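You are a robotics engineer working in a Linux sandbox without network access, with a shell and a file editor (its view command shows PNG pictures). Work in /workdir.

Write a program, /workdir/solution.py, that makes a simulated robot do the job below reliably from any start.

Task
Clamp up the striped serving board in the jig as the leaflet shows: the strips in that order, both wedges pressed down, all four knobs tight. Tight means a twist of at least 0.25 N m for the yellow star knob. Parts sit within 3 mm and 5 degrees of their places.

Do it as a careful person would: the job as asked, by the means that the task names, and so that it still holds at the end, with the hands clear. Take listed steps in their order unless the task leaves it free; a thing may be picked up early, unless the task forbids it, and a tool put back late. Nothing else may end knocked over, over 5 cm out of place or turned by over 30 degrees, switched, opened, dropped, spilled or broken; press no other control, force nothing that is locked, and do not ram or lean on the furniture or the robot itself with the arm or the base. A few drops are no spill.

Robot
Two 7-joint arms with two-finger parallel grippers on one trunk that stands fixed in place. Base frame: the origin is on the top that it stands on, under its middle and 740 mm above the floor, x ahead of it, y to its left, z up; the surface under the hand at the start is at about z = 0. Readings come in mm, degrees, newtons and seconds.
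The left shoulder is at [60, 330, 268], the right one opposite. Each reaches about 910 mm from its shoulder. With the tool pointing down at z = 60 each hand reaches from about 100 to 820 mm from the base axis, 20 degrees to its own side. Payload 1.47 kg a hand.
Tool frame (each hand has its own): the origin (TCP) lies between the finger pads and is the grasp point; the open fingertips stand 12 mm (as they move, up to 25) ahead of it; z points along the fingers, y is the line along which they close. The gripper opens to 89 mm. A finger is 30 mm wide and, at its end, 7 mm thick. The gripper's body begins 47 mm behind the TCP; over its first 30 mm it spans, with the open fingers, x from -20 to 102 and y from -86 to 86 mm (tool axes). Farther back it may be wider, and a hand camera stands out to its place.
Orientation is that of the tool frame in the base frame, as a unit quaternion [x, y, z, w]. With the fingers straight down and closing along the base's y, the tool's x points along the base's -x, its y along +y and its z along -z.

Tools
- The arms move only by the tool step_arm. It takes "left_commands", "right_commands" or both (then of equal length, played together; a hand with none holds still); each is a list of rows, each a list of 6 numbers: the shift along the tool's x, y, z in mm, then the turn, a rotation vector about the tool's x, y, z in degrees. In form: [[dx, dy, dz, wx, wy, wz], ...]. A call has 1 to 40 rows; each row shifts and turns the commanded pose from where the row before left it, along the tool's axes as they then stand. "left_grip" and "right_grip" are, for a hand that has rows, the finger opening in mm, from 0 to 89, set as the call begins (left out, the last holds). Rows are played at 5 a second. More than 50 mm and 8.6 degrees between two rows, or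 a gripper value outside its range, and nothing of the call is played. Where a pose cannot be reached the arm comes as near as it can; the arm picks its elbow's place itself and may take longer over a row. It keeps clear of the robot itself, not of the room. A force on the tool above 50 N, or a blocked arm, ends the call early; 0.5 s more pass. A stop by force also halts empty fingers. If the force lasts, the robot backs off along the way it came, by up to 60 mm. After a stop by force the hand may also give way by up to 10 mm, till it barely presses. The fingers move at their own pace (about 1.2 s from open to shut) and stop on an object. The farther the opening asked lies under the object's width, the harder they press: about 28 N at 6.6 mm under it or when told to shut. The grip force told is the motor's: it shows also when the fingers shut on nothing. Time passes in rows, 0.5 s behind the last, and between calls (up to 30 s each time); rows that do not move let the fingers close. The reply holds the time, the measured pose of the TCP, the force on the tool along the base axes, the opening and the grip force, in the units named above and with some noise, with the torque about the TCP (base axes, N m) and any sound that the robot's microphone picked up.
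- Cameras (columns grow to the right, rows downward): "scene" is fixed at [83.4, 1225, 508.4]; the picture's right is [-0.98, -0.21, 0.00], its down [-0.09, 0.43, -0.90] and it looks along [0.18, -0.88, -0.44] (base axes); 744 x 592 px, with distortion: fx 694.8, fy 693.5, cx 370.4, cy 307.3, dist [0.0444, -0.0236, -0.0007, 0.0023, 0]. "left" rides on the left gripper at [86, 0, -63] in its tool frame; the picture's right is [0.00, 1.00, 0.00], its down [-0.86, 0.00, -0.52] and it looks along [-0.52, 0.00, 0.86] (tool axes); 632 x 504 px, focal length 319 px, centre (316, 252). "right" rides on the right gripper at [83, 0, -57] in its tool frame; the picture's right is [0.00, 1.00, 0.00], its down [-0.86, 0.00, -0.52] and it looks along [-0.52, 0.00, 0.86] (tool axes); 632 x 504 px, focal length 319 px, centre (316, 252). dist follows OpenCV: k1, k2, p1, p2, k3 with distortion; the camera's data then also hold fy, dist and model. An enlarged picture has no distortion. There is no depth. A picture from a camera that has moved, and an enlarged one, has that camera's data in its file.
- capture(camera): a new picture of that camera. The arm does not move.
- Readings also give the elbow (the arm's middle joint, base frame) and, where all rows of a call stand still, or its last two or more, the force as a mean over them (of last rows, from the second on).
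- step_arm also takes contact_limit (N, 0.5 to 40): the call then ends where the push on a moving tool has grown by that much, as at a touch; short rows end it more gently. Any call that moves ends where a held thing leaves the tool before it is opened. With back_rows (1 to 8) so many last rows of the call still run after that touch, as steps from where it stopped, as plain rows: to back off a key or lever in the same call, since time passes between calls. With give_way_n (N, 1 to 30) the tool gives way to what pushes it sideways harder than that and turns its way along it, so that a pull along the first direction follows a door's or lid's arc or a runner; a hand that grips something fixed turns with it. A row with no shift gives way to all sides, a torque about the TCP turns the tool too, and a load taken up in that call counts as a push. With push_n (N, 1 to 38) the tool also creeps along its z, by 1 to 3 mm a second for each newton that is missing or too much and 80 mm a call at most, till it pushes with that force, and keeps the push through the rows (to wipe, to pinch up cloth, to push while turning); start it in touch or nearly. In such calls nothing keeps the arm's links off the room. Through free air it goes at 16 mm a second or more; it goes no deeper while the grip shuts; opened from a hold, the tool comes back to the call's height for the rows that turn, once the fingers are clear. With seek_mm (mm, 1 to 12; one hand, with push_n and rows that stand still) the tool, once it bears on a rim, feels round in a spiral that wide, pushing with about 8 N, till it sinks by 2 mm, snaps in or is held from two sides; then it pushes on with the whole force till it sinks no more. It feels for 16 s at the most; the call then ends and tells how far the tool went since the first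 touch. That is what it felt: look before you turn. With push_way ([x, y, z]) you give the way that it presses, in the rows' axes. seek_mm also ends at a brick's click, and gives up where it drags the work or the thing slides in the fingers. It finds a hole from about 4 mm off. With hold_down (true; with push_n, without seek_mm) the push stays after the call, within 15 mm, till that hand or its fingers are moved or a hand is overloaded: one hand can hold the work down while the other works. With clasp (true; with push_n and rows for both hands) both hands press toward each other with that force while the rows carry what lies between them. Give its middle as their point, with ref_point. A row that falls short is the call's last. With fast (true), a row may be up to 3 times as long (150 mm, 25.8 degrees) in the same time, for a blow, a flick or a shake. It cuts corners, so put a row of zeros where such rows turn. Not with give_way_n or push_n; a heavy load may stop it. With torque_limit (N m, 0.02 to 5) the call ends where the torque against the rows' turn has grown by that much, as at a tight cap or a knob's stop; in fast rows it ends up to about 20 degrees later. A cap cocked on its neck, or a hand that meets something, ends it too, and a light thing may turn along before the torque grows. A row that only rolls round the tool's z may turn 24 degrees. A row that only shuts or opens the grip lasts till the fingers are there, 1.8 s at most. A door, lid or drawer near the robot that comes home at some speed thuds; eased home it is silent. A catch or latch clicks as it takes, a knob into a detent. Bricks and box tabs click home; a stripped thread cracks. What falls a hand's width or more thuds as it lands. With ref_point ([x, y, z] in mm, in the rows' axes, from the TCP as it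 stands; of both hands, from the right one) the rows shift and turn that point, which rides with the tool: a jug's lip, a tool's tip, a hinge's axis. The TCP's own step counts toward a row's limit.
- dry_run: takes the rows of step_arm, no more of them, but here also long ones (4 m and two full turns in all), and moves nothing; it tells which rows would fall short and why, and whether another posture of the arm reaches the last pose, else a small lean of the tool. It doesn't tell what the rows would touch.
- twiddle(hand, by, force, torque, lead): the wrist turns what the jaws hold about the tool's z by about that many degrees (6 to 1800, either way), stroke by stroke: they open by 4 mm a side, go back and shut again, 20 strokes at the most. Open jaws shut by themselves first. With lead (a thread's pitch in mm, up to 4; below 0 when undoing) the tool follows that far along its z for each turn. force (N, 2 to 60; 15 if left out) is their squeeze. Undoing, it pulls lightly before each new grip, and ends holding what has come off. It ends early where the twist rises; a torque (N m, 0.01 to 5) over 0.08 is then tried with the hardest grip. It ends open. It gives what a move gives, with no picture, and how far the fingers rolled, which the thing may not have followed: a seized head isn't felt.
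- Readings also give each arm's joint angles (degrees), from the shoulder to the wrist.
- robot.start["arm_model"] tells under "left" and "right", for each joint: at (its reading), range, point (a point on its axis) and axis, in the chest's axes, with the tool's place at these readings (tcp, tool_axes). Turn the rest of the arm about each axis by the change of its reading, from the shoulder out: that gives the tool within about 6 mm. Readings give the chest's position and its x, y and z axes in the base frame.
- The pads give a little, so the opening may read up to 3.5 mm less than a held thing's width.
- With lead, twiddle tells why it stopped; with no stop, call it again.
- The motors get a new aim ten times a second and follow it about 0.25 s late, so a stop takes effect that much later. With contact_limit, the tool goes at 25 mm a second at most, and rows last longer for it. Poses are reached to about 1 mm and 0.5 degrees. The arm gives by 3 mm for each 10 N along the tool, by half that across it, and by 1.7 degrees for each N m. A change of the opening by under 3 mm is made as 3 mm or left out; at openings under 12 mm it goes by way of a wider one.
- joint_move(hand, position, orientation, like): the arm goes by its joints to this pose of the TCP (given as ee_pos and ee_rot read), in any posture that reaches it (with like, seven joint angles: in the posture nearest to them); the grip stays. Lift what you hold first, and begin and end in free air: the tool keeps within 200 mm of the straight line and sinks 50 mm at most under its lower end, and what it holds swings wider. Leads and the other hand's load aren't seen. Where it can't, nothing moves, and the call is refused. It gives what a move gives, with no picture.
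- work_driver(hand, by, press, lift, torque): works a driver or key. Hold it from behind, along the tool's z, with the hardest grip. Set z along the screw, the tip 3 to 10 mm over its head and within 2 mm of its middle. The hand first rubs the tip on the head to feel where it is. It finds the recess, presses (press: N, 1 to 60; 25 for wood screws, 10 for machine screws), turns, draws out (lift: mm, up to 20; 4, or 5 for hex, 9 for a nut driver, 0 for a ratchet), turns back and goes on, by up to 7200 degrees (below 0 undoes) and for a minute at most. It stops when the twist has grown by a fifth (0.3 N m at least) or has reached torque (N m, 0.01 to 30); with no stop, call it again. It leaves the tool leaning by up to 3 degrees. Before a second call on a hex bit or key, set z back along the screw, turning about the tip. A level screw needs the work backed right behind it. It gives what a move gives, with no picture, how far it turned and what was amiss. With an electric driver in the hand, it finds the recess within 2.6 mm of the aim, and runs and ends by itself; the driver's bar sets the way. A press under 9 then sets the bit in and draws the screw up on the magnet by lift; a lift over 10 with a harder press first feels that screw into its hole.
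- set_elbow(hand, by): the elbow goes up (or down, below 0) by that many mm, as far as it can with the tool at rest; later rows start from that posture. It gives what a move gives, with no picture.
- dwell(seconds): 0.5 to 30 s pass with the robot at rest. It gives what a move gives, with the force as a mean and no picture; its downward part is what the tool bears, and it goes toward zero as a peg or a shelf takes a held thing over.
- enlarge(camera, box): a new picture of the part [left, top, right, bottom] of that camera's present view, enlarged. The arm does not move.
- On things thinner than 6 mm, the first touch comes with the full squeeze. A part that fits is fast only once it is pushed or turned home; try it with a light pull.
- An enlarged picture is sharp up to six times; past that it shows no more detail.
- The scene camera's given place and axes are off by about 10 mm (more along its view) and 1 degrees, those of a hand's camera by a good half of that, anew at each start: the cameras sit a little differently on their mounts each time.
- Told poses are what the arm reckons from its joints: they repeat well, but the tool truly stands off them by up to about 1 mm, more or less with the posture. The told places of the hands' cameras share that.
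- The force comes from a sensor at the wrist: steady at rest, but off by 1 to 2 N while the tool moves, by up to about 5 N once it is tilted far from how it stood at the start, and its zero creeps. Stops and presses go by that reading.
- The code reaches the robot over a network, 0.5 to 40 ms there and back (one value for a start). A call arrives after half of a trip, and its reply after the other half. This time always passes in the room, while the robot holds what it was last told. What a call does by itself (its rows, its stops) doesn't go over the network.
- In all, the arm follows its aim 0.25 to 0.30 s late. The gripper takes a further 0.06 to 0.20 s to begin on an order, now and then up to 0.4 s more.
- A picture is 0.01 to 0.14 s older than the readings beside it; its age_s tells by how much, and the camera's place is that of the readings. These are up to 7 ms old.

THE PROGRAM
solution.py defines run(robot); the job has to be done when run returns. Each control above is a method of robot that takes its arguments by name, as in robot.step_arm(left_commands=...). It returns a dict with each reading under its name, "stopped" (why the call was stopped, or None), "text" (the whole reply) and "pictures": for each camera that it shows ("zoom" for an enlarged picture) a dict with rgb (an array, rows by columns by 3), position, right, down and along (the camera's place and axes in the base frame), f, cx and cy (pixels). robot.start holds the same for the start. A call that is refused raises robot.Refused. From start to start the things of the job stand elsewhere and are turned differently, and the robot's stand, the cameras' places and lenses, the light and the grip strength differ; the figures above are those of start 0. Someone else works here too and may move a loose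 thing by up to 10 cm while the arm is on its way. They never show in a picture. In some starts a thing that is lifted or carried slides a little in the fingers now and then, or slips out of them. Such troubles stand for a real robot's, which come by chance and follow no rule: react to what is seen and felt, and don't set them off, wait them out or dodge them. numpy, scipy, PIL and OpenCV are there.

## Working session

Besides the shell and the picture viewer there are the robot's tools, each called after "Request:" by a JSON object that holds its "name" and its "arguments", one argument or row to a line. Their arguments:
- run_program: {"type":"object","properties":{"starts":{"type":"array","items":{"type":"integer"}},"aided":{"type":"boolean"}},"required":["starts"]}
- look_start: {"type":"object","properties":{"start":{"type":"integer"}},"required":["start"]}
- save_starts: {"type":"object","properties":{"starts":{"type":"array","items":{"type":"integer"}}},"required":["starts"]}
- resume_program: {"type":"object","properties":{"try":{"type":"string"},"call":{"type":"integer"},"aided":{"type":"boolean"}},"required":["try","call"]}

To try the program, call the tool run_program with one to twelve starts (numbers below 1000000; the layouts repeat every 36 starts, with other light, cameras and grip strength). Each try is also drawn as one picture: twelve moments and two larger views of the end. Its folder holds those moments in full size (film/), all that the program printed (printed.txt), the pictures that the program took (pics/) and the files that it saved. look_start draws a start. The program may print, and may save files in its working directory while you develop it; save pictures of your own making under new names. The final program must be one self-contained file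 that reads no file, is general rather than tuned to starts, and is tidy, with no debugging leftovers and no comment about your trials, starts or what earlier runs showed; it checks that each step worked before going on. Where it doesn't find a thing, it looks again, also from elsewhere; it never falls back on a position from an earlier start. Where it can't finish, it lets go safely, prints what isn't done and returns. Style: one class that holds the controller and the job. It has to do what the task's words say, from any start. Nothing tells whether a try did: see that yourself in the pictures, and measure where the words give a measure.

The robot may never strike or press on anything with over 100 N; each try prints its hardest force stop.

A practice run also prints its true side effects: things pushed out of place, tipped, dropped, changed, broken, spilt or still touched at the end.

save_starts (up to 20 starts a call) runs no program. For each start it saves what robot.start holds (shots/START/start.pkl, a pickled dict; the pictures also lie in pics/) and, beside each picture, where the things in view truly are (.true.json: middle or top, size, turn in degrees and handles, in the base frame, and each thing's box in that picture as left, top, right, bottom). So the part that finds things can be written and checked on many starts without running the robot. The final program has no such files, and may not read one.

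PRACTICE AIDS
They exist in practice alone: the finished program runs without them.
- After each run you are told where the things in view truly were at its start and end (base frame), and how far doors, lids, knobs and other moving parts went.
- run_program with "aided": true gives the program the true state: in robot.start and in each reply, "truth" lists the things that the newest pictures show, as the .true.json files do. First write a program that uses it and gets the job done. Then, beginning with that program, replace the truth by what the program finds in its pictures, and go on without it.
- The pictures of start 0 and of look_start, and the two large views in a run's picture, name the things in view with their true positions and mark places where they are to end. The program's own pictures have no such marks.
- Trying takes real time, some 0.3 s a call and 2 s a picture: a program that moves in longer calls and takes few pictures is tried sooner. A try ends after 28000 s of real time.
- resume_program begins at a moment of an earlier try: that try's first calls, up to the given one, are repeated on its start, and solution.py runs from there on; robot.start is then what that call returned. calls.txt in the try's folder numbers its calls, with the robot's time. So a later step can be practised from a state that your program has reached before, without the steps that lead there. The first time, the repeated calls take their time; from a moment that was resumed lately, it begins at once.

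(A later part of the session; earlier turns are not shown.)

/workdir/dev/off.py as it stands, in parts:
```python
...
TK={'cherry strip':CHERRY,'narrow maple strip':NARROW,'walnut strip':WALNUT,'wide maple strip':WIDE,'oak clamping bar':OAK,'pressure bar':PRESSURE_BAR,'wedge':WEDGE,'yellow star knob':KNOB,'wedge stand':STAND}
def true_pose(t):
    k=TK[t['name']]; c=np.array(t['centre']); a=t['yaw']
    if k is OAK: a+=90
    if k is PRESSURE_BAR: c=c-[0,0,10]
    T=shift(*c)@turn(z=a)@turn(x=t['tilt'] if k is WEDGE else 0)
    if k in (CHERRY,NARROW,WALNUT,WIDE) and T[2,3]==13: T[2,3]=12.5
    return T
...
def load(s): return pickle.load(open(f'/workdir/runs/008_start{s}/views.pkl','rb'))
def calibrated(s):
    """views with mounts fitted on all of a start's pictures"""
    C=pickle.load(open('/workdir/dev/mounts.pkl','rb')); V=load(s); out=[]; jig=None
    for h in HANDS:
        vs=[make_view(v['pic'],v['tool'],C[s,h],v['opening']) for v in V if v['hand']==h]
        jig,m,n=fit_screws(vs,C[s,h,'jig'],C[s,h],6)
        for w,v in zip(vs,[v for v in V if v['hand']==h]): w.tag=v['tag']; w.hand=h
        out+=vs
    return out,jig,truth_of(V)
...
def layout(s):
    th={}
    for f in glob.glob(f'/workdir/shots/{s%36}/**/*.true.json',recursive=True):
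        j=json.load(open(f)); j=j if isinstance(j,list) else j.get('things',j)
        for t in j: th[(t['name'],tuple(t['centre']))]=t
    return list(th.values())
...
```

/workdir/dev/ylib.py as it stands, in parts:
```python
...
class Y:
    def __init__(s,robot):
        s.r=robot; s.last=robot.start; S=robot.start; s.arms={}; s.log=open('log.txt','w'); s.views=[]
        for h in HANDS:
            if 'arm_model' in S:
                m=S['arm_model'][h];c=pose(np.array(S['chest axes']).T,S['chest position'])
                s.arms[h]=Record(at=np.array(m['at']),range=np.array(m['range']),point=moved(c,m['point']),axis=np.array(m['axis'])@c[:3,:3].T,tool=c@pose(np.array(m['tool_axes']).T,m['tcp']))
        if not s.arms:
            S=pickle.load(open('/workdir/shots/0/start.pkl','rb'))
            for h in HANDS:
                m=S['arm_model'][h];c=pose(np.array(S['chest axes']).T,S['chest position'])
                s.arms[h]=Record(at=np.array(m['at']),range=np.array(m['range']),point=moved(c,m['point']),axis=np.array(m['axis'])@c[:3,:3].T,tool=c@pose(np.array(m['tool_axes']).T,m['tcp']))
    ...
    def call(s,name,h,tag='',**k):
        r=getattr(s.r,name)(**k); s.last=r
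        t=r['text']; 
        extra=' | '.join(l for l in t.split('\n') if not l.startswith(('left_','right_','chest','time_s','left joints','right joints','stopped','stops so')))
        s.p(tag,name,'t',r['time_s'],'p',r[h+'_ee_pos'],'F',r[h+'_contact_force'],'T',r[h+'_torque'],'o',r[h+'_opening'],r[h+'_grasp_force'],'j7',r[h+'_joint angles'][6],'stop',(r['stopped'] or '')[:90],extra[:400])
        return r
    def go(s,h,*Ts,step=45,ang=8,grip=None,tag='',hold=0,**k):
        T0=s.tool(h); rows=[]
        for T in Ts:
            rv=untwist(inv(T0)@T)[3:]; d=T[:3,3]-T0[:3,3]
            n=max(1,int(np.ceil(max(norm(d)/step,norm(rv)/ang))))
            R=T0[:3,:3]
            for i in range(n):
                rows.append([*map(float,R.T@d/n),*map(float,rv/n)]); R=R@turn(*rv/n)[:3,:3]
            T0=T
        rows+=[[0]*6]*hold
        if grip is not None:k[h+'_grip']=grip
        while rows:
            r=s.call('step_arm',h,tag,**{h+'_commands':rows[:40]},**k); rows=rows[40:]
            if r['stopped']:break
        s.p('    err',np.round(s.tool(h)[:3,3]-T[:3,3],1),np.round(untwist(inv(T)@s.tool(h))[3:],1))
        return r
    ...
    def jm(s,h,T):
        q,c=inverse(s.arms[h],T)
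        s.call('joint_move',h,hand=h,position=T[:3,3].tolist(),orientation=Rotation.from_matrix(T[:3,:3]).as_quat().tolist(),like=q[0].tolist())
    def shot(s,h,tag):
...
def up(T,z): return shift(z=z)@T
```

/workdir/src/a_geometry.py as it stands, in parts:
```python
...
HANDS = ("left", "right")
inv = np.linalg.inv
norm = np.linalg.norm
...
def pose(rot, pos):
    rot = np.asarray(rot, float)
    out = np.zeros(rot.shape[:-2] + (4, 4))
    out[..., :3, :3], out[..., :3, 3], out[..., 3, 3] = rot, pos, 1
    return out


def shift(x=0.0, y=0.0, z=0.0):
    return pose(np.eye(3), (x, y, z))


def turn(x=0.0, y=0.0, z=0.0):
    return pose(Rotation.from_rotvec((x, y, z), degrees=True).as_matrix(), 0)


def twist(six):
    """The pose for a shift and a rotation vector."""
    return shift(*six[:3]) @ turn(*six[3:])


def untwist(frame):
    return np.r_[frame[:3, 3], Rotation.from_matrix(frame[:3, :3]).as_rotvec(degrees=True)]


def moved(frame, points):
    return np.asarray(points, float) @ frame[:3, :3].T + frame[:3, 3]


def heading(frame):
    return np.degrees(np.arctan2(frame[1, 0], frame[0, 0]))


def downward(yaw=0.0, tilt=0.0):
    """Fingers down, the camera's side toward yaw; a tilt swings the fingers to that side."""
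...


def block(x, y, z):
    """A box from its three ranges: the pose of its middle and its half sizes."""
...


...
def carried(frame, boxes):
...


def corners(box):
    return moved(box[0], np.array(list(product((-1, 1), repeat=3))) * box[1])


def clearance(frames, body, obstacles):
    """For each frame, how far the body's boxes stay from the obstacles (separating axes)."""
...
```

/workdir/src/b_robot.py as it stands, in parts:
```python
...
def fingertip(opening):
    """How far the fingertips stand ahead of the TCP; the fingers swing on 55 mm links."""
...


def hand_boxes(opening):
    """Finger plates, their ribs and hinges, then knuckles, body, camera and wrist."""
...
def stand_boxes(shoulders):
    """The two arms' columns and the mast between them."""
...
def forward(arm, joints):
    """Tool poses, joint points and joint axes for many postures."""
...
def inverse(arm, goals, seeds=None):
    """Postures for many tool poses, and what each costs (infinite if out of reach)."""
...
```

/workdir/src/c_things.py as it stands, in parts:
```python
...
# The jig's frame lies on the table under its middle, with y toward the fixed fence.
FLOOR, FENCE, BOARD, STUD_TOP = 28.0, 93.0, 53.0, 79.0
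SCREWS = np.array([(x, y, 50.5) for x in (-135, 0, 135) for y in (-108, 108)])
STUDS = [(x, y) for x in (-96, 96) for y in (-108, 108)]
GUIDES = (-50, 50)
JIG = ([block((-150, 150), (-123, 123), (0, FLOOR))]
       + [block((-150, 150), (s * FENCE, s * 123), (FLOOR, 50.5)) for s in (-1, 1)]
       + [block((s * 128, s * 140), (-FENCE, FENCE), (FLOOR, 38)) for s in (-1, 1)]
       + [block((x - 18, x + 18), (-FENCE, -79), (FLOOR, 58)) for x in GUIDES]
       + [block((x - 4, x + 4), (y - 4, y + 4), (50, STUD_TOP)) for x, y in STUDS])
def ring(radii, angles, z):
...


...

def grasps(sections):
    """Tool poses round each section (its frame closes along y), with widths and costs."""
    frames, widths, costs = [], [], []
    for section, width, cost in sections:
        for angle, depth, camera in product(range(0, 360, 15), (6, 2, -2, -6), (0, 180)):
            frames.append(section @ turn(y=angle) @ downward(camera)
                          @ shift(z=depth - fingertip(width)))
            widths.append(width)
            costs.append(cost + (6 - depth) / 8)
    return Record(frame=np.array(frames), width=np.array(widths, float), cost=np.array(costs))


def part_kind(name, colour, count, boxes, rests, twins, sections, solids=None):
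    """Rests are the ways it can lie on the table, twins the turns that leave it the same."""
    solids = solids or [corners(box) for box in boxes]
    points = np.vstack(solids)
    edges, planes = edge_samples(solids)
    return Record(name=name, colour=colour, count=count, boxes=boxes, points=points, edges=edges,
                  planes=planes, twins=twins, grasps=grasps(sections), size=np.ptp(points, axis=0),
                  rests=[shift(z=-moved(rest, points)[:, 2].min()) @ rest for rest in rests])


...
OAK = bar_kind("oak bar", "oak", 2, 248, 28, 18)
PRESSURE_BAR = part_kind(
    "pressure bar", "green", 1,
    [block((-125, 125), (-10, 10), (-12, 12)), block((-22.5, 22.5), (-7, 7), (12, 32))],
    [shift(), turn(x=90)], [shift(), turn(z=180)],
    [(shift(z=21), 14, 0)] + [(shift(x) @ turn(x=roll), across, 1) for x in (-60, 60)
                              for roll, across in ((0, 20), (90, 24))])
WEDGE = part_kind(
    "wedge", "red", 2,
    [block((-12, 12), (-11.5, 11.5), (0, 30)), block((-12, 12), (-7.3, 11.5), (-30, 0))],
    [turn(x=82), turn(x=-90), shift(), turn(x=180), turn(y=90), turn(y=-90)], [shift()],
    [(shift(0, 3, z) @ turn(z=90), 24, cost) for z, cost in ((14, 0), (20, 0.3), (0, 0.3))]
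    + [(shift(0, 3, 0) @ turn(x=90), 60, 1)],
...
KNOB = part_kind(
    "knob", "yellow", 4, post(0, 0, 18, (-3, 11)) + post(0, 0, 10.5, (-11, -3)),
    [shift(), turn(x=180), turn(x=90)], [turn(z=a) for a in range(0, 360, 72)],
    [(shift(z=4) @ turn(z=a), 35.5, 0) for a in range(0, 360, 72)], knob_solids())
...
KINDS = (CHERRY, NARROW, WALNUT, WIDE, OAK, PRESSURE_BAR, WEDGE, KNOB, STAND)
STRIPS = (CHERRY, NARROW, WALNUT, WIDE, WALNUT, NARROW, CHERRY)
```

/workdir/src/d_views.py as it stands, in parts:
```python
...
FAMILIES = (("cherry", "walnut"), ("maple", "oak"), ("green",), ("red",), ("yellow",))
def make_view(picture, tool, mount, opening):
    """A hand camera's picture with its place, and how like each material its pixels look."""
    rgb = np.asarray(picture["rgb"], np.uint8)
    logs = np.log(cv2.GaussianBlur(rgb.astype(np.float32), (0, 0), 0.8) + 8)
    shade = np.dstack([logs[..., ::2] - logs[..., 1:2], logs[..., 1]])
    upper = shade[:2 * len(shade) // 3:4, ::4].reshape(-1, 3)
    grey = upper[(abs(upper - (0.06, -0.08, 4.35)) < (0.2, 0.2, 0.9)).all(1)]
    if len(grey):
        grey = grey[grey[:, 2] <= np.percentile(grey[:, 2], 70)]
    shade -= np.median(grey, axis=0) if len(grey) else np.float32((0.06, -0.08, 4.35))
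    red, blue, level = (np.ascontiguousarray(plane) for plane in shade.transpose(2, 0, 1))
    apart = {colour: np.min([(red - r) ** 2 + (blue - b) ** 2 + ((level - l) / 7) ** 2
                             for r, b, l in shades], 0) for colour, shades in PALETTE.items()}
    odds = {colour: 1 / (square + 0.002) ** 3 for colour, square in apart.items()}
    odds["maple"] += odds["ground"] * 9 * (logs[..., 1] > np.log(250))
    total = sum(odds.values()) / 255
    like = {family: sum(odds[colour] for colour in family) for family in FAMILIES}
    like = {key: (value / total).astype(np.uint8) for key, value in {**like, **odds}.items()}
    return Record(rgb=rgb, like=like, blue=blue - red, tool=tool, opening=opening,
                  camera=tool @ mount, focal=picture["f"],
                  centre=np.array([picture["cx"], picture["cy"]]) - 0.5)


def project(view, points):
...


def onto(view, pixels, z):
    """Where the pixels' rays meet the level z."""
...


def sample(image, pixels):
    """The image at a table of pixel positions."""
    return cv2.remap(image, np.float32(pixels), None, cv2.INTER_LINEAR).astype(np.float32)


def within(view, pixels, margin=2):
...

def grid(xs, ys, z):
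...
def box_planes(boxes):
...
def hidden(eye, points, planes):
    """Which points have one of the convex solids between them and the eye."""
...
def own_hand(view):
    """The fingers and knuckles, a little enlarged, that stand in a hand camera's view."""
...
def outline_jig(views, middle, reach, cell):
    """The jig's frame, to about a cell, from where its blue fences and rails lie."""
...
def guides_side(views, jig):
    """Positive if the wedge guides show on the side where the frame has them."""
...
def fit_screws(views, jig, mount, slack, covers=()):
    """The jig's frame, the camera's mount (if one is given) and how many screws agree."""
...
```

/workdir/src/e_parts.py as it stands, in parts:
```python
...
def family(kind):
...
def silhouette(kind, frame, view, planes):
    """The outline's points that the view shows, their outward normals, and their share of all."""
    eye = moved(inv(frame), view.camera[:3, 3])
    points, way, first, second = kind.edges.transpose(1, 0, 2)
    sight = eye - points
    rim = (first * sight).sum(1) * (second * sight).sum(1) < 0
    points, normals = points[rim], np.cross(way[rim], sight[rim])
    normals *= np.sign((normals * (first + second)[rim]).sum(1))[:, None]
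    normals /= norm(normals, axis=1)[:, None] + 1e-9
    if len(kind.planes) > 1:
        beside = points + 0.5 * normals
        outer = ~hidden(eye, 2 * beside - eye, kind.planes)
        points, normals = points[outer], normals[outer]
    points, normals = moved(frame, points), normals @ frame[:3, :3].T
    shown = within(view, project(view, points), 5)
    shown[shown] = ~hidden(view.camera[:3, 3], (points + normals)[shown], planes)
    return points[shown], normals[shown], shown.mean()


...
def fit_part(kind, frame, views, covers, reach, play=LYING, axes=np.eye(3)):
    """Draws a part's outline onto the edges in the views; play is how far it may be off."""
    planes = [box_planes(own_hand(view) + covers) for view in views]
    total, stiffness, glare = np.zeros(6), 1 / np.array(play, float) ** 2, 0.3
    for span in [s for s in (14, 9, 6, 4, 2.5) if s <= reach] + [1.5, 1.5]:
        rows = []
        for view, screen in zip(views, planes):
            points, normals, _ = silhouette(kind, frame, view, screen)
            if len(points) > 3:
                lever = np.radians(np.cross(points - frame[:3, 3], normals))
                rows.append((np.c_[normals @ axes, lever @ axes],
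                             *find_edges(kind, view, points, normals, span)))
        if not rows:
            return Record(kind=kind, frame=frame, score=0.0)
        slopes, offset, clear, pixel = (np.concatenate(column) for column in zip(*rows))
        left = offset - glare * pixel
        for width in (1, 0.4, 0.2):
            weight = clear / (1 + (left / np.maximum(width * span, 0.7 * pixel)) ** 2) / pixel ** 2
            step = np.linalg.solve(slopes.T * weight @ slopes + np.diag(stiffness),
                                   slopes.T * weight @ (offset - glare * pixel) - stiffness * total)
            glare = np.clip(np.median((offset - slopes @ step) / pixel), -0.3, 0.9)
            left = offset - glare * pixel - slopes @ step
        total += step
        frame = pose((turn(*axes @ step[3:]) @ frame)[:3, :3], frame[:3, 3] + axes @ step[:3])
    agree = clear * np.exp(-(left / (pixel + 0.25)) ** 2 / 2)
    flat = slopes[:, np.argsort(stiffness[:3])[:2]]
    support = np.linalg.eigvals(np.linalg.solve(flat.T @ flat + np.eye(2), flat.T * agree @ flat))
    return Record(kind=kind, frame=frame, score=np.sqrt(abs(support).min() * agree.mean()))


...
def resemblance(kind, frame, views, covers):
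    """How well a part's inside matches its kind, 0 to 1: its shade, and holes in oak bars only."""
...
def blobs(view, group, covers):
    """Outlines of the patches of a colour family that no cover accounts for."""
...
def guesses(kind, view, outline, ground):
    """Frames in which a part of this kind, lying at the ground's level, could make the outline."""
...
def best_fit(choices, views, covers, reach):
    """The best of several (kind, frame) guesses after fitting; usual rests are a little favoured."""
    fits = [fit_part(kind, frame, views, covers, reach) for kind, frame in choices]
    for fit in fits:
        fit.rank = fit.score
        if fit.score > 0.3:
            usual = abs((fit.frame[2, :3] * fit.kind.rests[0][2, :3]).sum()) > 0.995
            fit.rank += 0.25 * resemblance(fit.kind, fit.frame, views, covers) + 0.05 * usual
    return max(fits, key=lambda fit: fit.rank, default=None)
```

```bash
cd /workdir; python3 - <<'E'
exec(open('/workdir/dev/off.py').read())
S=pickle.load(open('shots/0/start.pkl','rb')); m=S['arm_model']['left']
print(m)
for s in range(36):
    L=layout(s); j=[t for t in L if t['name']=='clamping jig']; lf=[t for t in L if 'leaf' in t['name']]
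    P=[t for t in L if t['name'] in TK]; other={t['name'] for t in L}-set(TK)-{'clamping jig'}
    if not j: print(s,'nojig'); continue
    j=j[0]; dy=[t['centre'][1]-j['centre'][1] for t in P]
    print(s,j['centre'][:2],j['yaw'],len(P),'dy',min(dy),max(dy),'xmax',max(t['centre'][0] for t in P),[(t['centre'],t['yaw']) for t in lf],other-{t['name'] for t in lf})
E
```

```text
{'at': [-56.57, -17.35, 24.11, 120.79, 7.23, 75.23, 144.7], 'range': [[-175.0, 175.0], [-116.0, 118.0], [-175.0, 175.0], [-3.0, 181.0], [-175.0, 175.0], [-95.0, 178.0], [-175.0, 175.0]], 'point': [[60.0, 330.0, 0.0], [60.0, 330.0, 0.0], [11.9, 257.1, 279.7], [55.0, 283.4, 294.0], [346.9, 478.2, 281.1], [346.9, 478.2, 281.1], [408.9, 522.1, 184.1]], 'axis': [[0.0, 0.0, -1.0], [-0.8346, 0.5509, 0.0], [0.1643, 0.2489, -0.9545], [-0.547, 0.8282, 0.1218], [-0.7892, -0.5588, 0.2547], [-0.5778, 0.8162, 0.0001], [0.0, -0.0002, 1.0]], 'slides': [False, False, False, False, False, False, False], 'tcp': [408.9, 522.1, 34.3], 'tool_axes': [[-1.0, 0.0001, 0.0], [0.0001, 1.0, 0.0002], [0.0, 0.0002, -1.0]]}
0 [387.0, 200.0] -90.0 15 dy -489.0 500.0 xmax 483.0 [] set()
1 [427.0, 17.0] -176.0 15 dy -459.0 476.0 xmax 456.0 [] set()
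2 [387.0, 150.0] -90.0 15 dy -492.0 481.0 xmax 479.0 [] set()
3 [387.0, 150.0] -90.0 15 dy -468.0 450.0 xmax 446.0 [] set()
4 [426.0, 217.0] -9.0 15 dy -466.0 485.0 xmax 469.0 [] set()
5 [433.0, 197.0] 173.0 14 dy -466.0 481.0 xmax 476.0 [([712.0, 196.0, 133.0], -89.0)] set()
6 [387.0, -150.0] -90.0 15 dy -536.0 471.0 xmax 523.0 [] set()
7 [435.0, 141.0] 178.0 15 dy -413.0 529.0 xmax 438.0 [] set()
8 [438.0, 166.0] -94.0 15 dy -524.0 480.0 xmax 439.0 [] set()
9 [387.0, -50.0] -90.0 15 dy -538.0 496.0 xmax 490.0 [] set()
10 [387.0, 50.0] -90.0 15 dy -508.0 527.0 xmax 507.0 [] set()
11 [417.0, -13.0] -171.0 15 dy -526.0 451.0 xmax 462.0 [] set()
12 [387.0, 150.0] -90.0 15 dy -514.0 504.0 xmax 448.0 [] set()
13 [412.0, -157.0] 176.0 15 dy -466.0 504.0 xmax 515.0 [] set()
14 [430.0, -75.0] -179.0 15 dy -472.0 461.0 xmax 492.0 [] set()
15 [387.0, -250.0] -90.0 15 dy -516.0 488.0 xmax 466.0 [] set()
16 [387.0, 50.0] -90.0 15 dy -478.0 491.0 xmax 598.0 [] set()
17 [387.0, 50.0] -90.0 15 dy -465.0 512.0 xmax 435.0 [] set()
18 [387.0, -50.0] -90.0 15 dy -518.0 463.0 xmax 390.0 [] set()
19 [387.0, 50.0] -90.0 15 dy -534.0 467.0 xmax 507.0 [] set()
20 [429.0, 248.0] -8.0 15 dy -473.0 531.0 xmax 451.0 [] set()
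21 [387.0, 250.0] -90.0 15 dy -526.0 485.0 xmax 460.0 [] set()
22 [387.0, 50.0] -90.0 15 dy -526.0 501.0 xmax 478.0 [] set()
23 [448.0, 11.0] 0.0 15 dy -437.0 539.0 xmax 455.0 [] set()
24 [435.0, -59.0] 78.0 15 dy -479.0 510.0 xmax 434.0 [] set()
25 [450.0, 2.0] 1.0 15 dy -440.0 564.0 xmax 447.0 [] set()
26 [387.0, 150.0] -90.0 15 dy -468.0 479.0 xmax 511.0 [] set()
27 [440.0, 232.0] 90.0 15 dy -509.0 518.0 xmax 424.0 [] set()
28 [426.0, -32.0] -163.0 15 dy -534.0 416.0 xmax 439.0 [] set()
29 [387.0, -50.0] -90.0 15 dy -492.0 447.0 xmax 435.0 [] set()
30 [387.0, -50.0] -90.0 15 dy -496.0 518.0 xmax 450.0 [] set()
31 [387.0, -50.0] -90.0 15 dy -465.0 464.0 xmax 401.0 [] set()
32 [319.0, -17.0] 89.0 15 dy -502.0 497.0 xmax 421.0 [] set()
33 [421.0, -47.0] 73.0 14 dy -312.0 449.0 xmax 421.0 [([711.0, -38.0, 133.0], -91.0)] set()
34 [437.0, 297.0] 177.0 15 dy -520.0 370.0 xmax 489.0 [] set()
35 [387.0, -50.0] -90.0 15 dy -474.0 546.0 xmax 512.0 [] set()
```

```bash
cd /workdir; ls src dev; cat src/e_parts.py | sed -n 1,200p | grep -n "^def " ; grep -n "twiddle" runs/01[0-3]_start0/log.txt | cut -c1-600 | head -12; grep -h "seek\|sank\|spiral" runs/01[0-3]_start0/log.txt | cut -c1-500 | head -6
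```

```text
dev:
cal0.py
kin.py
meas.py
meas2.py
mont.py
mounts.pkl
mv.py
off.py
t_det.py
t_jig.py
tab.py
xlib.py
ylib.py

src:
a_geometry.py
b_robot.py
c_things.py
d_views.py
e_parts.py
8:def family(kind):
12:def silhouette(kind, frame, view, planes):
31:def find_edges(kind, view, points, normals, reach):
55:def fit_part(kind, frame, views, covers, reach, play=LYING, axes=np.eye(3)):
85:def face_pixels(kind, frame, view, covers):
91:def resemblance(kind, frame, views, covers):
110:def blobs(view, group, covers):
121:def guesses(kind, view, outline, ground):
145:def best_fit(choices, views, covers, reach):
runs/012_start0/log.txt:25:twiddle twiddle t 326.4 p [278.1, 103.1, 106.6] F [0.3, -0.3, -0.8] T [0.05, 0.04, 0.0] o 54.0 0.1 j7 39.3 stop  fingers rolled: 900.0 | strokes: 7
runs/012_start0/log.txt:27:twiddle twiddle t 392.2 p [279.1, 103.7, 102.7] F [-0.1, -0.1, -1.0] T [0.02, -0.01, 0.01] o 53.5 0.0 j7 41.2 stop  fingers rolled: 900.0 | strokes: 7
runs/012_start0/log.txt:29:twiddle twiddle t 466.8 p [278.1, 102.9, 99.5] F [0.3, -0.1, -1.1] T [0.01, 0.04, 0.01] o 53.5 0.0 j7 29.8 stop the twist at the wrist rose to the torque asked for fingers rolled: 860.0 | strokes: 8
seek step_arm t 272.8 p [279.6, 104.3, 108.0] F [0.3, -1.4, 0.4] T [0.09, 0.04, 0.03] o 35.5 23.4 j7 35.3 stop stopped in row 5 (right hand): it sank and bears again, or is held from two sides; the com the right tool went since the first touch: [-3.3, -0.6, -2.8]
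```

```bash
cd /workdir; python3 - <<'E'
p='src/a_geometry.py'; s=open(p).read()
s=s.replace('''def heading(frame):
    return np.degrees(np.arctan2(frame[1, 0], frame[0, 0]))
''','''def raised(frames, height):
    return shift(z=height) @ frames


def apart(frame, other):
    """The distance and the angle between two poses."""
    change = untwist(inv(frame) @ other)
    return norm(change[:3]), norm(change[3:])
''')
s=s.replace('''def corners(box):''','''def cube(half):
    return block(*[(-half, half)] * 3)


def corners(box):''')
open(p,'w').write(s)

p='src/c_things.py'; s=open(p).read()
s=s.replace("[(shift(z=21), 14, 0)]","[(shift(z=23), 14, 0)]")
old=s[s.index("def grasps("):s.index("def part_kind")]
new='''def grasps(sections, boxes):
    """Tool poses round each section (its frame closes along y), with widths and costs."""
    rows = []
    for section, width, cost in sections:
        ways = list(product(range(0, 360, 15), (6, 2, -2, -6), (0, 180)))
        frames = np.array([section @ turn(y=angle) @ downward(camera)
                           @ shift(z=depth - fingertip(width)) for angle, depth, camera in ways])
        free = clearance(frames, hand_boxes(width + 8), boxes) > 1
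        rows += [(frame, width, cost + (6 - way[1]) / 8)
                 for frame, way, good in zip(frames, ways, free) if good]
    return Record(**{name: np.array([row[k] for row in rows])
                     for k, name in enumerate(("frame", "width", "cost"))})


'''
s=s.replace(old,new).replace("grasps=grasps(sections), size","grasps=grasps(sections, boxes),\n                  size")
open(p,'w').write(s)

p='src/d_views.py'; s=open(p).read()
s=s.replace("apart = {colour","squares = {colour").replace("in apart.items()","in squares.items()")
s+='''

def find_leaflet(view, jig):
    """The bright leaflet behind the jig as a box that leans back from its foot."""
    xs = np.arange(140, 330, 3.0) + jig[0, 3]
    pixels = project(view, grid(xs, np.arange(-100, 101, 10.0) + jig[1, 3], 0.0))
    shown = within(view, pixels)
    brightness = np.ma.median(np.ma.array(sample(view.rgb, pixels).min(2), mask=~shown), axis=0)
    bright = (brightness > 0.8 * brightness.max()).filled(True)
    foot = shift(xs[bright.argmax()] - 6, jig[1, 3]) @ turn(y=24)
    return carried(foot, [block((0, 200), (-250, 250), (0, 305))])
'''
open(p,'w').write(s)

p='src/e_parts.py'; s=open(p).read()
s=s.replace('''    shown[shown] = ~hidden(view.camera[:3, 3], (points + normals)[shown], planes)
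''','''    sight = view.camera[:3, 3] - points
    beside = points + normals + 2 * sight / norm(sight, axis=1)[:, None]
    shown[shown] = ~hidden(view.camera[:3, 3], beside[shown], planes)
''')
s=s.replace('''            return Record(kind=kind, frame=frame, score=0.0)''','''            return Record(kind=kind, frame=frame, score=0.0, agreement=0.0)''')
old=s[s.index("    support = np.linalg.eigvals"):s.index("def face_pixels")]
new='''    shown, agreed = flat.T @ flat + np.eye(2), flat.T * agree @ flat
    score, agreement = (np.sqrt(abs(np.linalg.eigvals(inv(shown) @ found)).min() * agree.mean())
                        for found in (agreed, agreed + np.eye(2)))
    return Record(kind=kind, frame=frame, score=score, agreement=agreement)


'''
s=s.replace(old,new)
s=s.replace('''    """Draws a part's outline onto the edges in the views; play is how far it may be off."""''','''    """Draws a part's outline onto the edges in the views; play is how far it may be off.

    Its score is high if edges pin it down every way, its agreement if none speak against it.
    """''')
s=s.replace('''            usual = abs((fit.frame[2, :3] * fit.kind.rests[0][2, :3]).sum()) > 0.995
            fit.rank += 0.25 * resemblance(fit.kind, fit.frame, views, covers) + 0.05 * usual''','''            usual = max((fit.frame @ twin)[2, :3] @ fit.kind.rests[0][2, :3]
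                        for twin in fit.kind.twins) > 0.995
            fit.rank += 0.25 * resemblance(fit.kind, fit.frame, views, covers) + 0.1 * usual''')
open(p,'w').write(s)
E
cat > src/f_plans.py <<'E'


# ---------------------------------------------------------------- choosing poses and ways

STILL = [0.0] * 6


def rows_along(frames, step, angle):
    """Rows for step_arm that lead straight from each frame to the next."""
    rows = []
    for start, end in zip(frames, frames[1:]):
        change = untwist(inv(start) @ end)
        count = int(max(norm(change[:3]) / step, norm(change[3:]) / angle)) + 1
        share = change / count
        rows += [np.r_[share[:3] @ turn(*share[3:] * k)[:3, :3], share[3:]].tolist()
                 for k in range(count)]
    return rows


def link_spots(arm, joints):
    """Poses along the upper arm, the forearm and the wrist, for many postures."""
    points = forward(arm, joints)[1]
    spots = [points[:, a] + share * (points[:, b] - points[:, a])
             for a, b, shares in ((1, 2, (0.35, 0.7, 1)), (3, 4, (0, 0.25, 0.5, 0.75, 1)),
                                  (5, 6, (1,))) for share in shares]
    return pose(np.tile(np.eye(3), (len(points), len(spots), 1, 1)), np.stack(spots, 1))


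def reach_costs(arm, tools, obstacles):
    """What each tool pose costs the arm, with its forearm clear of the obstacles."""
    joints, costs = inverse(arm, tools)
    good = np.isfinite(costs)
    if good.any():
        spots = link_spots(arm, joints[good])[:, 4:]
        room = clearance(spots, [cube(42)], obstacles).reshape(len(spots), -1).min(1)
        costs[good] += np.where(room > 0, np.maximum(1 - room / 30, 0), np.inf)
    return costs


def grasp_costs(arm, kind, frame, obstacles, costs, spare):
    """Adds to the costs of a kind's grasps those of coming down to it, or leaving it, at frame."""
    tools = frame @ kind.grasps.frame
    tilt = np.degrees(np.arccos(np.clip(-tools[:, 2, 2], -1, 1)))
    costs = np.where(tilt < 56, costs + (tilt / 35) ** 2, np.inf)
    for width in np.unique(kind.grasps.width):
        some = np.flatnonzero(np.isfinite(costs) & (kind.grasps.width == width))
        shut = clearance(tools[some], hand_boxes(width), obstacles)
        low, near, high = (clearance(raised(tools[some], height), hand_boxes(width + spare), obstacles)
                           for height in (0, 8, 55))
        free = (np.minimum(shut, low) > 1.5) & (high > 4)
        costs[some] += np.where(free, np.maximum(1 - near / 10, 0), np.inf)
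    for height in (0, 70):
        some = np.flatnonzero(np.isfinite(costs))
        if len(some):
            costs[some] += reach_costs(arm, raised(tools[some], height), obstacles) / 2
    return costs


def routes(arm, joints, start, goal):
    """Ways to the goal as tables of frames, low ones first, turning as the joints would."""
    posture = inverse(arm, goal)[0][0]
    count = int(max(abs(posture - joints).max() / 3, apart(start, goal)[0] / 12)) + 2
    share = np.linspace(0, 1, count)[:, None]
    swing = forward(arm, joints + share * (posture - joints))[0]
    swing[[0, -1]] = start, goal
    line = pose(swing[:, :3, :3], start[:3, 3] + share * (goal[:3, 3] - start[:3, 3]))
    for level in (0, 100, 130, 170, 230, 320, 430):
        for way in (line.copy(), swing.copy()):
            way[:, 2, 3] = np.maximum(line[:, 2, 3], level)
            yield way


def outlooks(mount, middle, distances):
    """Tool poses whose camera has this point a little above its picture's centre, with costs."""
    frames, costs = [], []
    for yaw, tilt, (rank, distance) in product(range(0, 360, 30), (20, 5, 35, 50, -10),
                                               enumerate(distances)):
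        frame = downward(yaw, tilt)
        frame[:3, 3] = middle - moved(frame @ mount, (0, -0.12 * distance, distance))
        frames.append(frame)
        costs.append(abs(tilt - 20) / 25 + rank)
    return np.array(frames), np.array(costs)
E
cat > src/g_job.py <<'E'


# ---------------------------------------------------------------- the controller and the job

class BoardClamper:
    """Works with one hand at a time, while the other one waits at its side."""

    def __init__(self, robot):
        self.robot, self.state = robot, dict(robot.start)
        chest = pose(np.transpose(self.state["chest axes"]), self.state["chest position"])
        self.arms, self.mounts = {}, {}
        for hand in HANDS:
            model, picture = self.state["arm_model"][hand], self.state["pictures"][hand]
            self.arms[hand] = Record(
                at=np.array(model["at"]), range=np.array(model["range"]),
                point=moved(chest, model["point"]), axis=np.array(model["axis"]) @ chest[:3, :3].T,
                tool=chest @ pose(np.transpose(model["tool_axes"]), model["tcp"]))
            axes = np.transpose([picture["right"], picture["down"], picture["along"]])
            self.mounts[hand] = inv(self.tool(hand)) @ pose(axes, picture["position"])
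        self.stand = stand_boxes([arm.point[0] for arm in self.arms.values()])
        self.room = [block((560, 1200), (-1200, 1200), (0, 290))]
        self.hand, self.jig, self.load = HANDS[0], None, None
        self.loose, self.placed = [], []

    # ------------------------------------------------------------ readings and plain moves

    def tool(self, hand=None):
        hand = hand or self.hand
        return pose(Rotation.from_quat(self.state[hand + "_ee_rot"]).as_matrix(),
                    self.state[hand + "_ee_pos"])

    def reading(self, name):
        return np.array(self.state[f"{self.hand}_{name}"])

    def call(self, control, **arguments):
        try:
            reply = getattr(self.robot, control)(**arguments)
        except self.robot.Refused as refusal:
            raise RuntimeError(f"{control} was refused") from refusal
        self.state.update(reply)
        if self.load and ("left the tool" in (reply.get("stopped") or "")
                          or self.reading("opening") < self.load.width - 4):
            self.load = None
            raise RuntimeError("the part slipped out of the fingers")
        return reply

    def play(self, rows, **options):
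        """Plays the rows; false if something stopped them."""
        return not any(self.call("step_arm", **{self.hand + "_commands": rows[first:first + 40]},
                                 **options)["stopped"] for first in range(0, len(rows), 40))

    def grip(self, opening):
        self.play([STILL], **{self.hand + "_grip": float(min(opening, 89))})

    def move(self, *frames, step=40, **options):
        return self.play(rows_along([self.tool(), *frames], step, 8) + [STILL], **options)

    def reach(self, *frames, exact=True):
        """Moves through free air to the last of the frames."""
        for _ in range(3):
            if not self.move(*frames):
                raise RuntimeError("the arm met something")
            frames = frames[-1:]
            distance, angle = apart(self.tool(), frames[0])
            if max(distance, 2 * angle) < (1.5 if exact else 6) or distance > 40:
                break
        if distance > 6 or angle > 3:
            raise RuntimeError("the arm fell short")

    def rise(self, height):
        self.reach(raised(self.tool(), height), exact=False)

    def feel(self, target, force, slow):
        """Moves toward the target till it touches, slowly at the end; the distance left."""
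        way = self.tool()[:3, 3] - target[:3, 3]
        if norm(way) < slow + 5 or self.move(shift(*way * slow / norm(way)) @ target,
                                             step=5, contact_limit=force):
            self.move(target, step=2, contact_limit=force)
        return (self.tool()[:3, 3] - target[:3, 3]) @ way / norm(way)

    # ------------------------------------------------------------ moving about the room

    def covers(self, but=None, hand=None):
        """Everything above the table that a hand can meet or that can hide a part from it."""
        other = HANDS[(hand or self.hand) == HANDS[0]]
        tool, joints = self.tool(other), self.state[other + "_joint angles"]
        if other == self.hand:
            tool = self.parking(other)
            joints = inverse(self.arms[other], tool)[0]
        boxes = self.stand + self.room + carried(tool, hand_boxes(89)[6:])
        boxes += carried(shift(*self.arms[other].point[0]), [cube(72)])
        boxes += [(spot, cube(48)[1]) for spot in link_spots(self.arms[other], joints)[0]]
        if self.jig is not None:
            boxes += carried(self.jig, JIG)
        for part in self.loose + self.placed:
            if part is not but:
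                boxes += carried(part.frame, part.kind.boxes)
        return boxes

    def obstacles(self, but=None, hand=None):
        return self.covers(but, hand) + [block((-1200, 1200), (-1200, 1200), (-50, 0))]

    def body(self):
        """The hand with its load, in the tool's frame."""
        load = carried(self.load.held, self.load.kind.boxes) if self.load else []
        return hand_boxes(self.reading("opening")) + load

    def in_reach(self, frames):
        rows = rows_along([self.tool(), *frames], 2000, 170)
        reply = self.call("dry_run", **{self.hand + "_commands": rows})
        return "every row is in reach" in reply["text"]

    def travel(self, goal):
        """Goes up, across and down by the lowest way that is clear; else by the joints, high up."""
        start, arm, body, obstacles = self.tool(), self.arms[self.hand], self.body(), self.obstacles()
        needed = min(14, clearance([start, goal], body, obstacles).min() - 1)
        for way in routes(arm, self.reading("joint angles"), start, goal):
            ends = [raised(end, height) for end, top in ((start, way[0]), (goal, way[-1]))
                    for height in np.arange(0, top[2, 3] - end[2, 3], 15)]
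            if (clearance(way, body, obstacles).min() < max(needed, 5)
                    or ends and clearance(ends, body, obstacles).min() < min(needed, 2)):
                continue
            across = [*way[:-1:max(3, len(way) // 30)], way[-1]]
            if self.in_reach([*across, goal]):
                for leg in ([way[0]], across[1:]):
                    if max(apart(self.tool(), leg[-1])) > 3:
                        self.reach(*leg, exact=False)
                break
        else:
            self.swing(goal)
        if max(apart(self.tool(), goal)) > 1.5:
            self.reach(goal)

    def swing(self, goal):
        """Changes the arm's posture high above everything and ends over the goal."""
        for frame in (self.tool(), goal):
            frame = raised(frame, max(370 - frame[2, 3], 0))
            posture, cost = inverse(self.arms[self.hand], frame)
        self.move(raised(self.tool(), max(370 - self.tool()[2, 3], 0)))
        if self.tool()[2, 3] < 200 or np.isinf(cost[0]):
            raise RuntimeError("there is no way there")
        reply = self.call("joint_move", hand=self.hand, position=frame[:3, 3].tolist(),
                          orientation=Rotation.from_matrix(frame[:3, :3]).as_quat().tolist(),
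                          like=posture[0].tolist())
        if reply["stopped"] or not self.in_reach([goal]):
            raise RuntimeError("there is no way there")

    def parking(self, hand):
        x, y, _ = self.arms[hand].point[0]
        return shift(x + 235, y + 235 * np.sign(y), 420) @ downward(45 * np.sign(y))

    def use(self, hand):
        if hand != self.hand:
            self.travel(self.parking(self.hand))
            self.hand = hand

    def nearest_first(self, point):
        return sorted(HANDS, key=lambda hand: norm(self.arms[hand].point[0][:2] - point[:2])
                      - 150 * (hand == self.hand))

    def pose_costs(self, hand, frames, body, margin):
        """What it costs a hand to go to each of the frames; infinite if it can't be there."""
        obstacles = self.obstacles(hand=hand)
        costs = np.where(clearance(frames, body, obstacles) > margin, 0.0, np.inf)
        free = np.isfinite(costs)
        if free.any():
            costs[free] += reach_costs(self.arms[hand], frames[free], obstacles)
        return costs + [np.dot(apart(self.tool(hand), frame), (1 / 500, 1 / 150)) for frame in frames]

    def go_to_any(self, frames, opening, height):
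        """Takes an empty hand to this height over the handiest of the frames, and returns that."""
        for hand in self.nearest_first(frames[0][:3, 3]):
            costs = self.pose_costs(hand, raised(np.array(frames), height), hand_boxes(opening), 3)
            if costs.min() < 6:
                self.use(hand)
                self.grip(opening)
                self.travel(raised(frames[costs.argmin()], height))
                return frames[costs.argmin()]
        raise RuntimeError("neither hand gets there")

    # ------------------------------------------------------------ looking

    def look(self):
        picture = self.call("capture", camera=self.hand)["pictures"][self.hand]
        return make_view(picture, self.tool(), self.mounts[self.hand], self.reading("opening"))

    def share_shown(self, hand, tool, points, planes):
        """The share of the points that the open hand's camera would show from this pose."""
        picture = self.robot.start["pictures"][hand]
        camera = tool @ self.mounts[hand]
        local = moved(inv(camera), points)
        field = 0.92 * np.array([picture["cx"], picture["cy"]]) / picture["f"]
        fingers = box_planes(own_hand(Record(tool=tool, opening=89)))
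        return np.mean((abs(local[:, :2]) < field * local[:, 2:]).all(1)
                       & ~hidden(camera[:3, 3], points, np.vstack([fingers, planes])))

    def look_at(self, points, distance, but=None, unlike=(), hands=None):
        """A view of the points, from another side than the views given as unlike."""
        middle, options = points.mean(0), []
        for rank, hand in enumerate(hands or self.nearest_first(middle)):
            frames, costs = outlooks(self.mounts[hand], middle, distance * np.array([1, 1.25, 1.6]))
            costs += self.pose_costs(hand, frames, hand_boxes(89), 25) + rank
            for view in unlike:
                sides = [eye / norm(eye, axis=-1, keepdims=True) for eye in (
                    (frames @ self.mounts[hand])[:, :3, 3] - middle, view.camera[:3, 3] - middle)]
                costs += 5 * np.maximum(1 - norm(sides[0] - sides[1], axis=1) / 0.6, 0)
            planes = box_planes(self.covers(but, hand))
            options += [(costs[k] + 8 * (1 - self.share_shown(hand, frames[k], points, planes)),
                         hand, frames[k]) for k in np.argsort(costs)[:40] if np.isfinite(costs[k])]
        for _, hand, frame in sorted(options, key=lambda option: option[0])[:4]:
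            try:
                self.use(hand)
                if self.reading("opening") < 85:
                    self.grip(89)
                self.travel(frame)
                return self.look()
            except RuntimeError as trouble:
                print(f"Looking from elsewhere: {trouble}.")
        raise RuntimeError("there is nowhere to look from")

    def look_over(self, x, y, distance, **options):
        steps = np.array([-0.3, 0, 0.3]) * distance
        return self.look_at(grid(x + steps, y + steps, 65.0).reshape(-1, 3), distance, **options)

    def find_jig(self):
        """Looks over the table till the jig shows, and returns the views taken."""
        views = []
        for y in (100, -150, 400, -400):
            views.append(self.look_over(380, y * (1 if self.hand == "left" else -1), 440))
            self.jig = outline_jig(views, (400, 0), (400, 700), 5)
            if self.jig is not None:
                return views
        raise RuntimeError("the jig isn't to be seen")

    def calibrate(self, views):
        """Finds how this hand's camera sits, from the jig's screws in views that differ widely."""
        screws, hand = moved(self.jig, SCREWS + (0, 0, 2)), self.hand
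        frames = np.concatenate([outlooks(self.mounts[hand], screws.mean(0) + (0, aside, 0),
                                          (240, 320, 420))[0] for aside in (-130, 0, 130)])
        planes = box_planes(self.covers())
        frames = np.array([frame for frame, cost in zip(frames, self.pose_costs(
            hand, frames, hand_boxes(89), 40)) if cost < 4
            and self.share_shown(hand, frame, screws, planes) > 0.8])
        for _ in range(5):
            novelty = [min(np.dot(apart(view.tool, frame), (1, 2)) for view in views)
                       for frame in frames]
            self.travel(frames[np.argmax(novelty)])
            views.append(self.look())
        for slack in (18, 8, 4):
            jig, self.mounts[hand], agreed = fit_screws(views, self.jig, self.mounts[hand], slack)
            self.jig = jig @ turn(z=0 if guides_side(views, jig) > 0 else 180)
        if agreed < 12:
            raise RuntimeError("too few of the jig's screws were found")

    def track_jig(self, view):
        """Follows the jig, which is loose, by its screws; false if the view doesn't settle it."""
        load = carried(view.tool, self.body()[11:])
        jig, _, agreed = fit_screws([view], self.jig, None, 6, self.covers() + load)
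        distance, angle = apart(self.jig, jig)
        if agreed < (2 if distance < 3 and angle < 1 else 4):
            return False
        for part in self.placed:
            part.frame = jig @ inv(self.jig) @ part.frame
        self.jig = jig
        return True

    def notice(self, view):
        """Brings the list of loose parts up to date with a view."""
        for part in list(self.loose):
            covers = self.covers(part)
            if silhouette(part.kind, part.frame, view, box_planes(own_hand(view) + covers))[2] > 0.6:
                fit = fit_part(part.kind, part.frame, [view], covers, 9)
                distance = apart(view.camera, fit.frame)[0]
                if fit.agreement < 0.5:
                    self.forget(part)
                elif fit.score > 0.7 and distance < part.distance:
                    part.frame, part.distance = fit.frame, distance
        for group in FAMILIES:
            while any([self.recognise(view, group, outline)
                       for outline in blobs(view, group, self.covers())]):
                pass

    def forget(self, part):
        self.loose = [other for other in self.loose if other is not part]

    def recognise(self, view, group, outline):
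        """Lists the part that makes an outline, if there is one."""
        x, y, _ = onto(view, outline, 10).mean(0)
        if not (-100 < x < 750 and abs(y - self.jig[1, 3]) < 680):
            return False
        covers = self.covers()
        part = best_fit([(kind, frame) for kind in KINDS if kind.colour in group
                         for frame in guesses(kind, view, outline, 0)], [view], covers, 14)
        if not part or part.score < 0.68 or clearance(part.frame, part.kind.boxes, covers)[0] < -6:
            return False
        part.distance = apart(view.camera, part.frame)[0]
        self.loose.append(part)
        return True

    def missing(self, kinds):
        return [kind for kind in kinds
                if sum(part.kind is kind for part in self.loose + self.placed) < kind.count]

    def search(self, kinds):
        """Looks round the table till all parts of these kinds are listed."""
        spots = [(x, self.jig[1, 3] + y) for x, ys in ((130, (200, -200, 0, 450, -450)),
                                                       (400, (400, -400, 0))) for y in ys]
        for x, y in spots:
            if not self.missing(kinds):
                return
            self.notice(self.look_over(x, y, 330))

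    def survey(self):
        for self.hand in HANDS:
            self.rise(max(380 - self.tool()[2, 3], 1))
        for self.hand in HANDS[::-1]:
            self.travel(self.parking(self.hand))
        views = self.find_jig()
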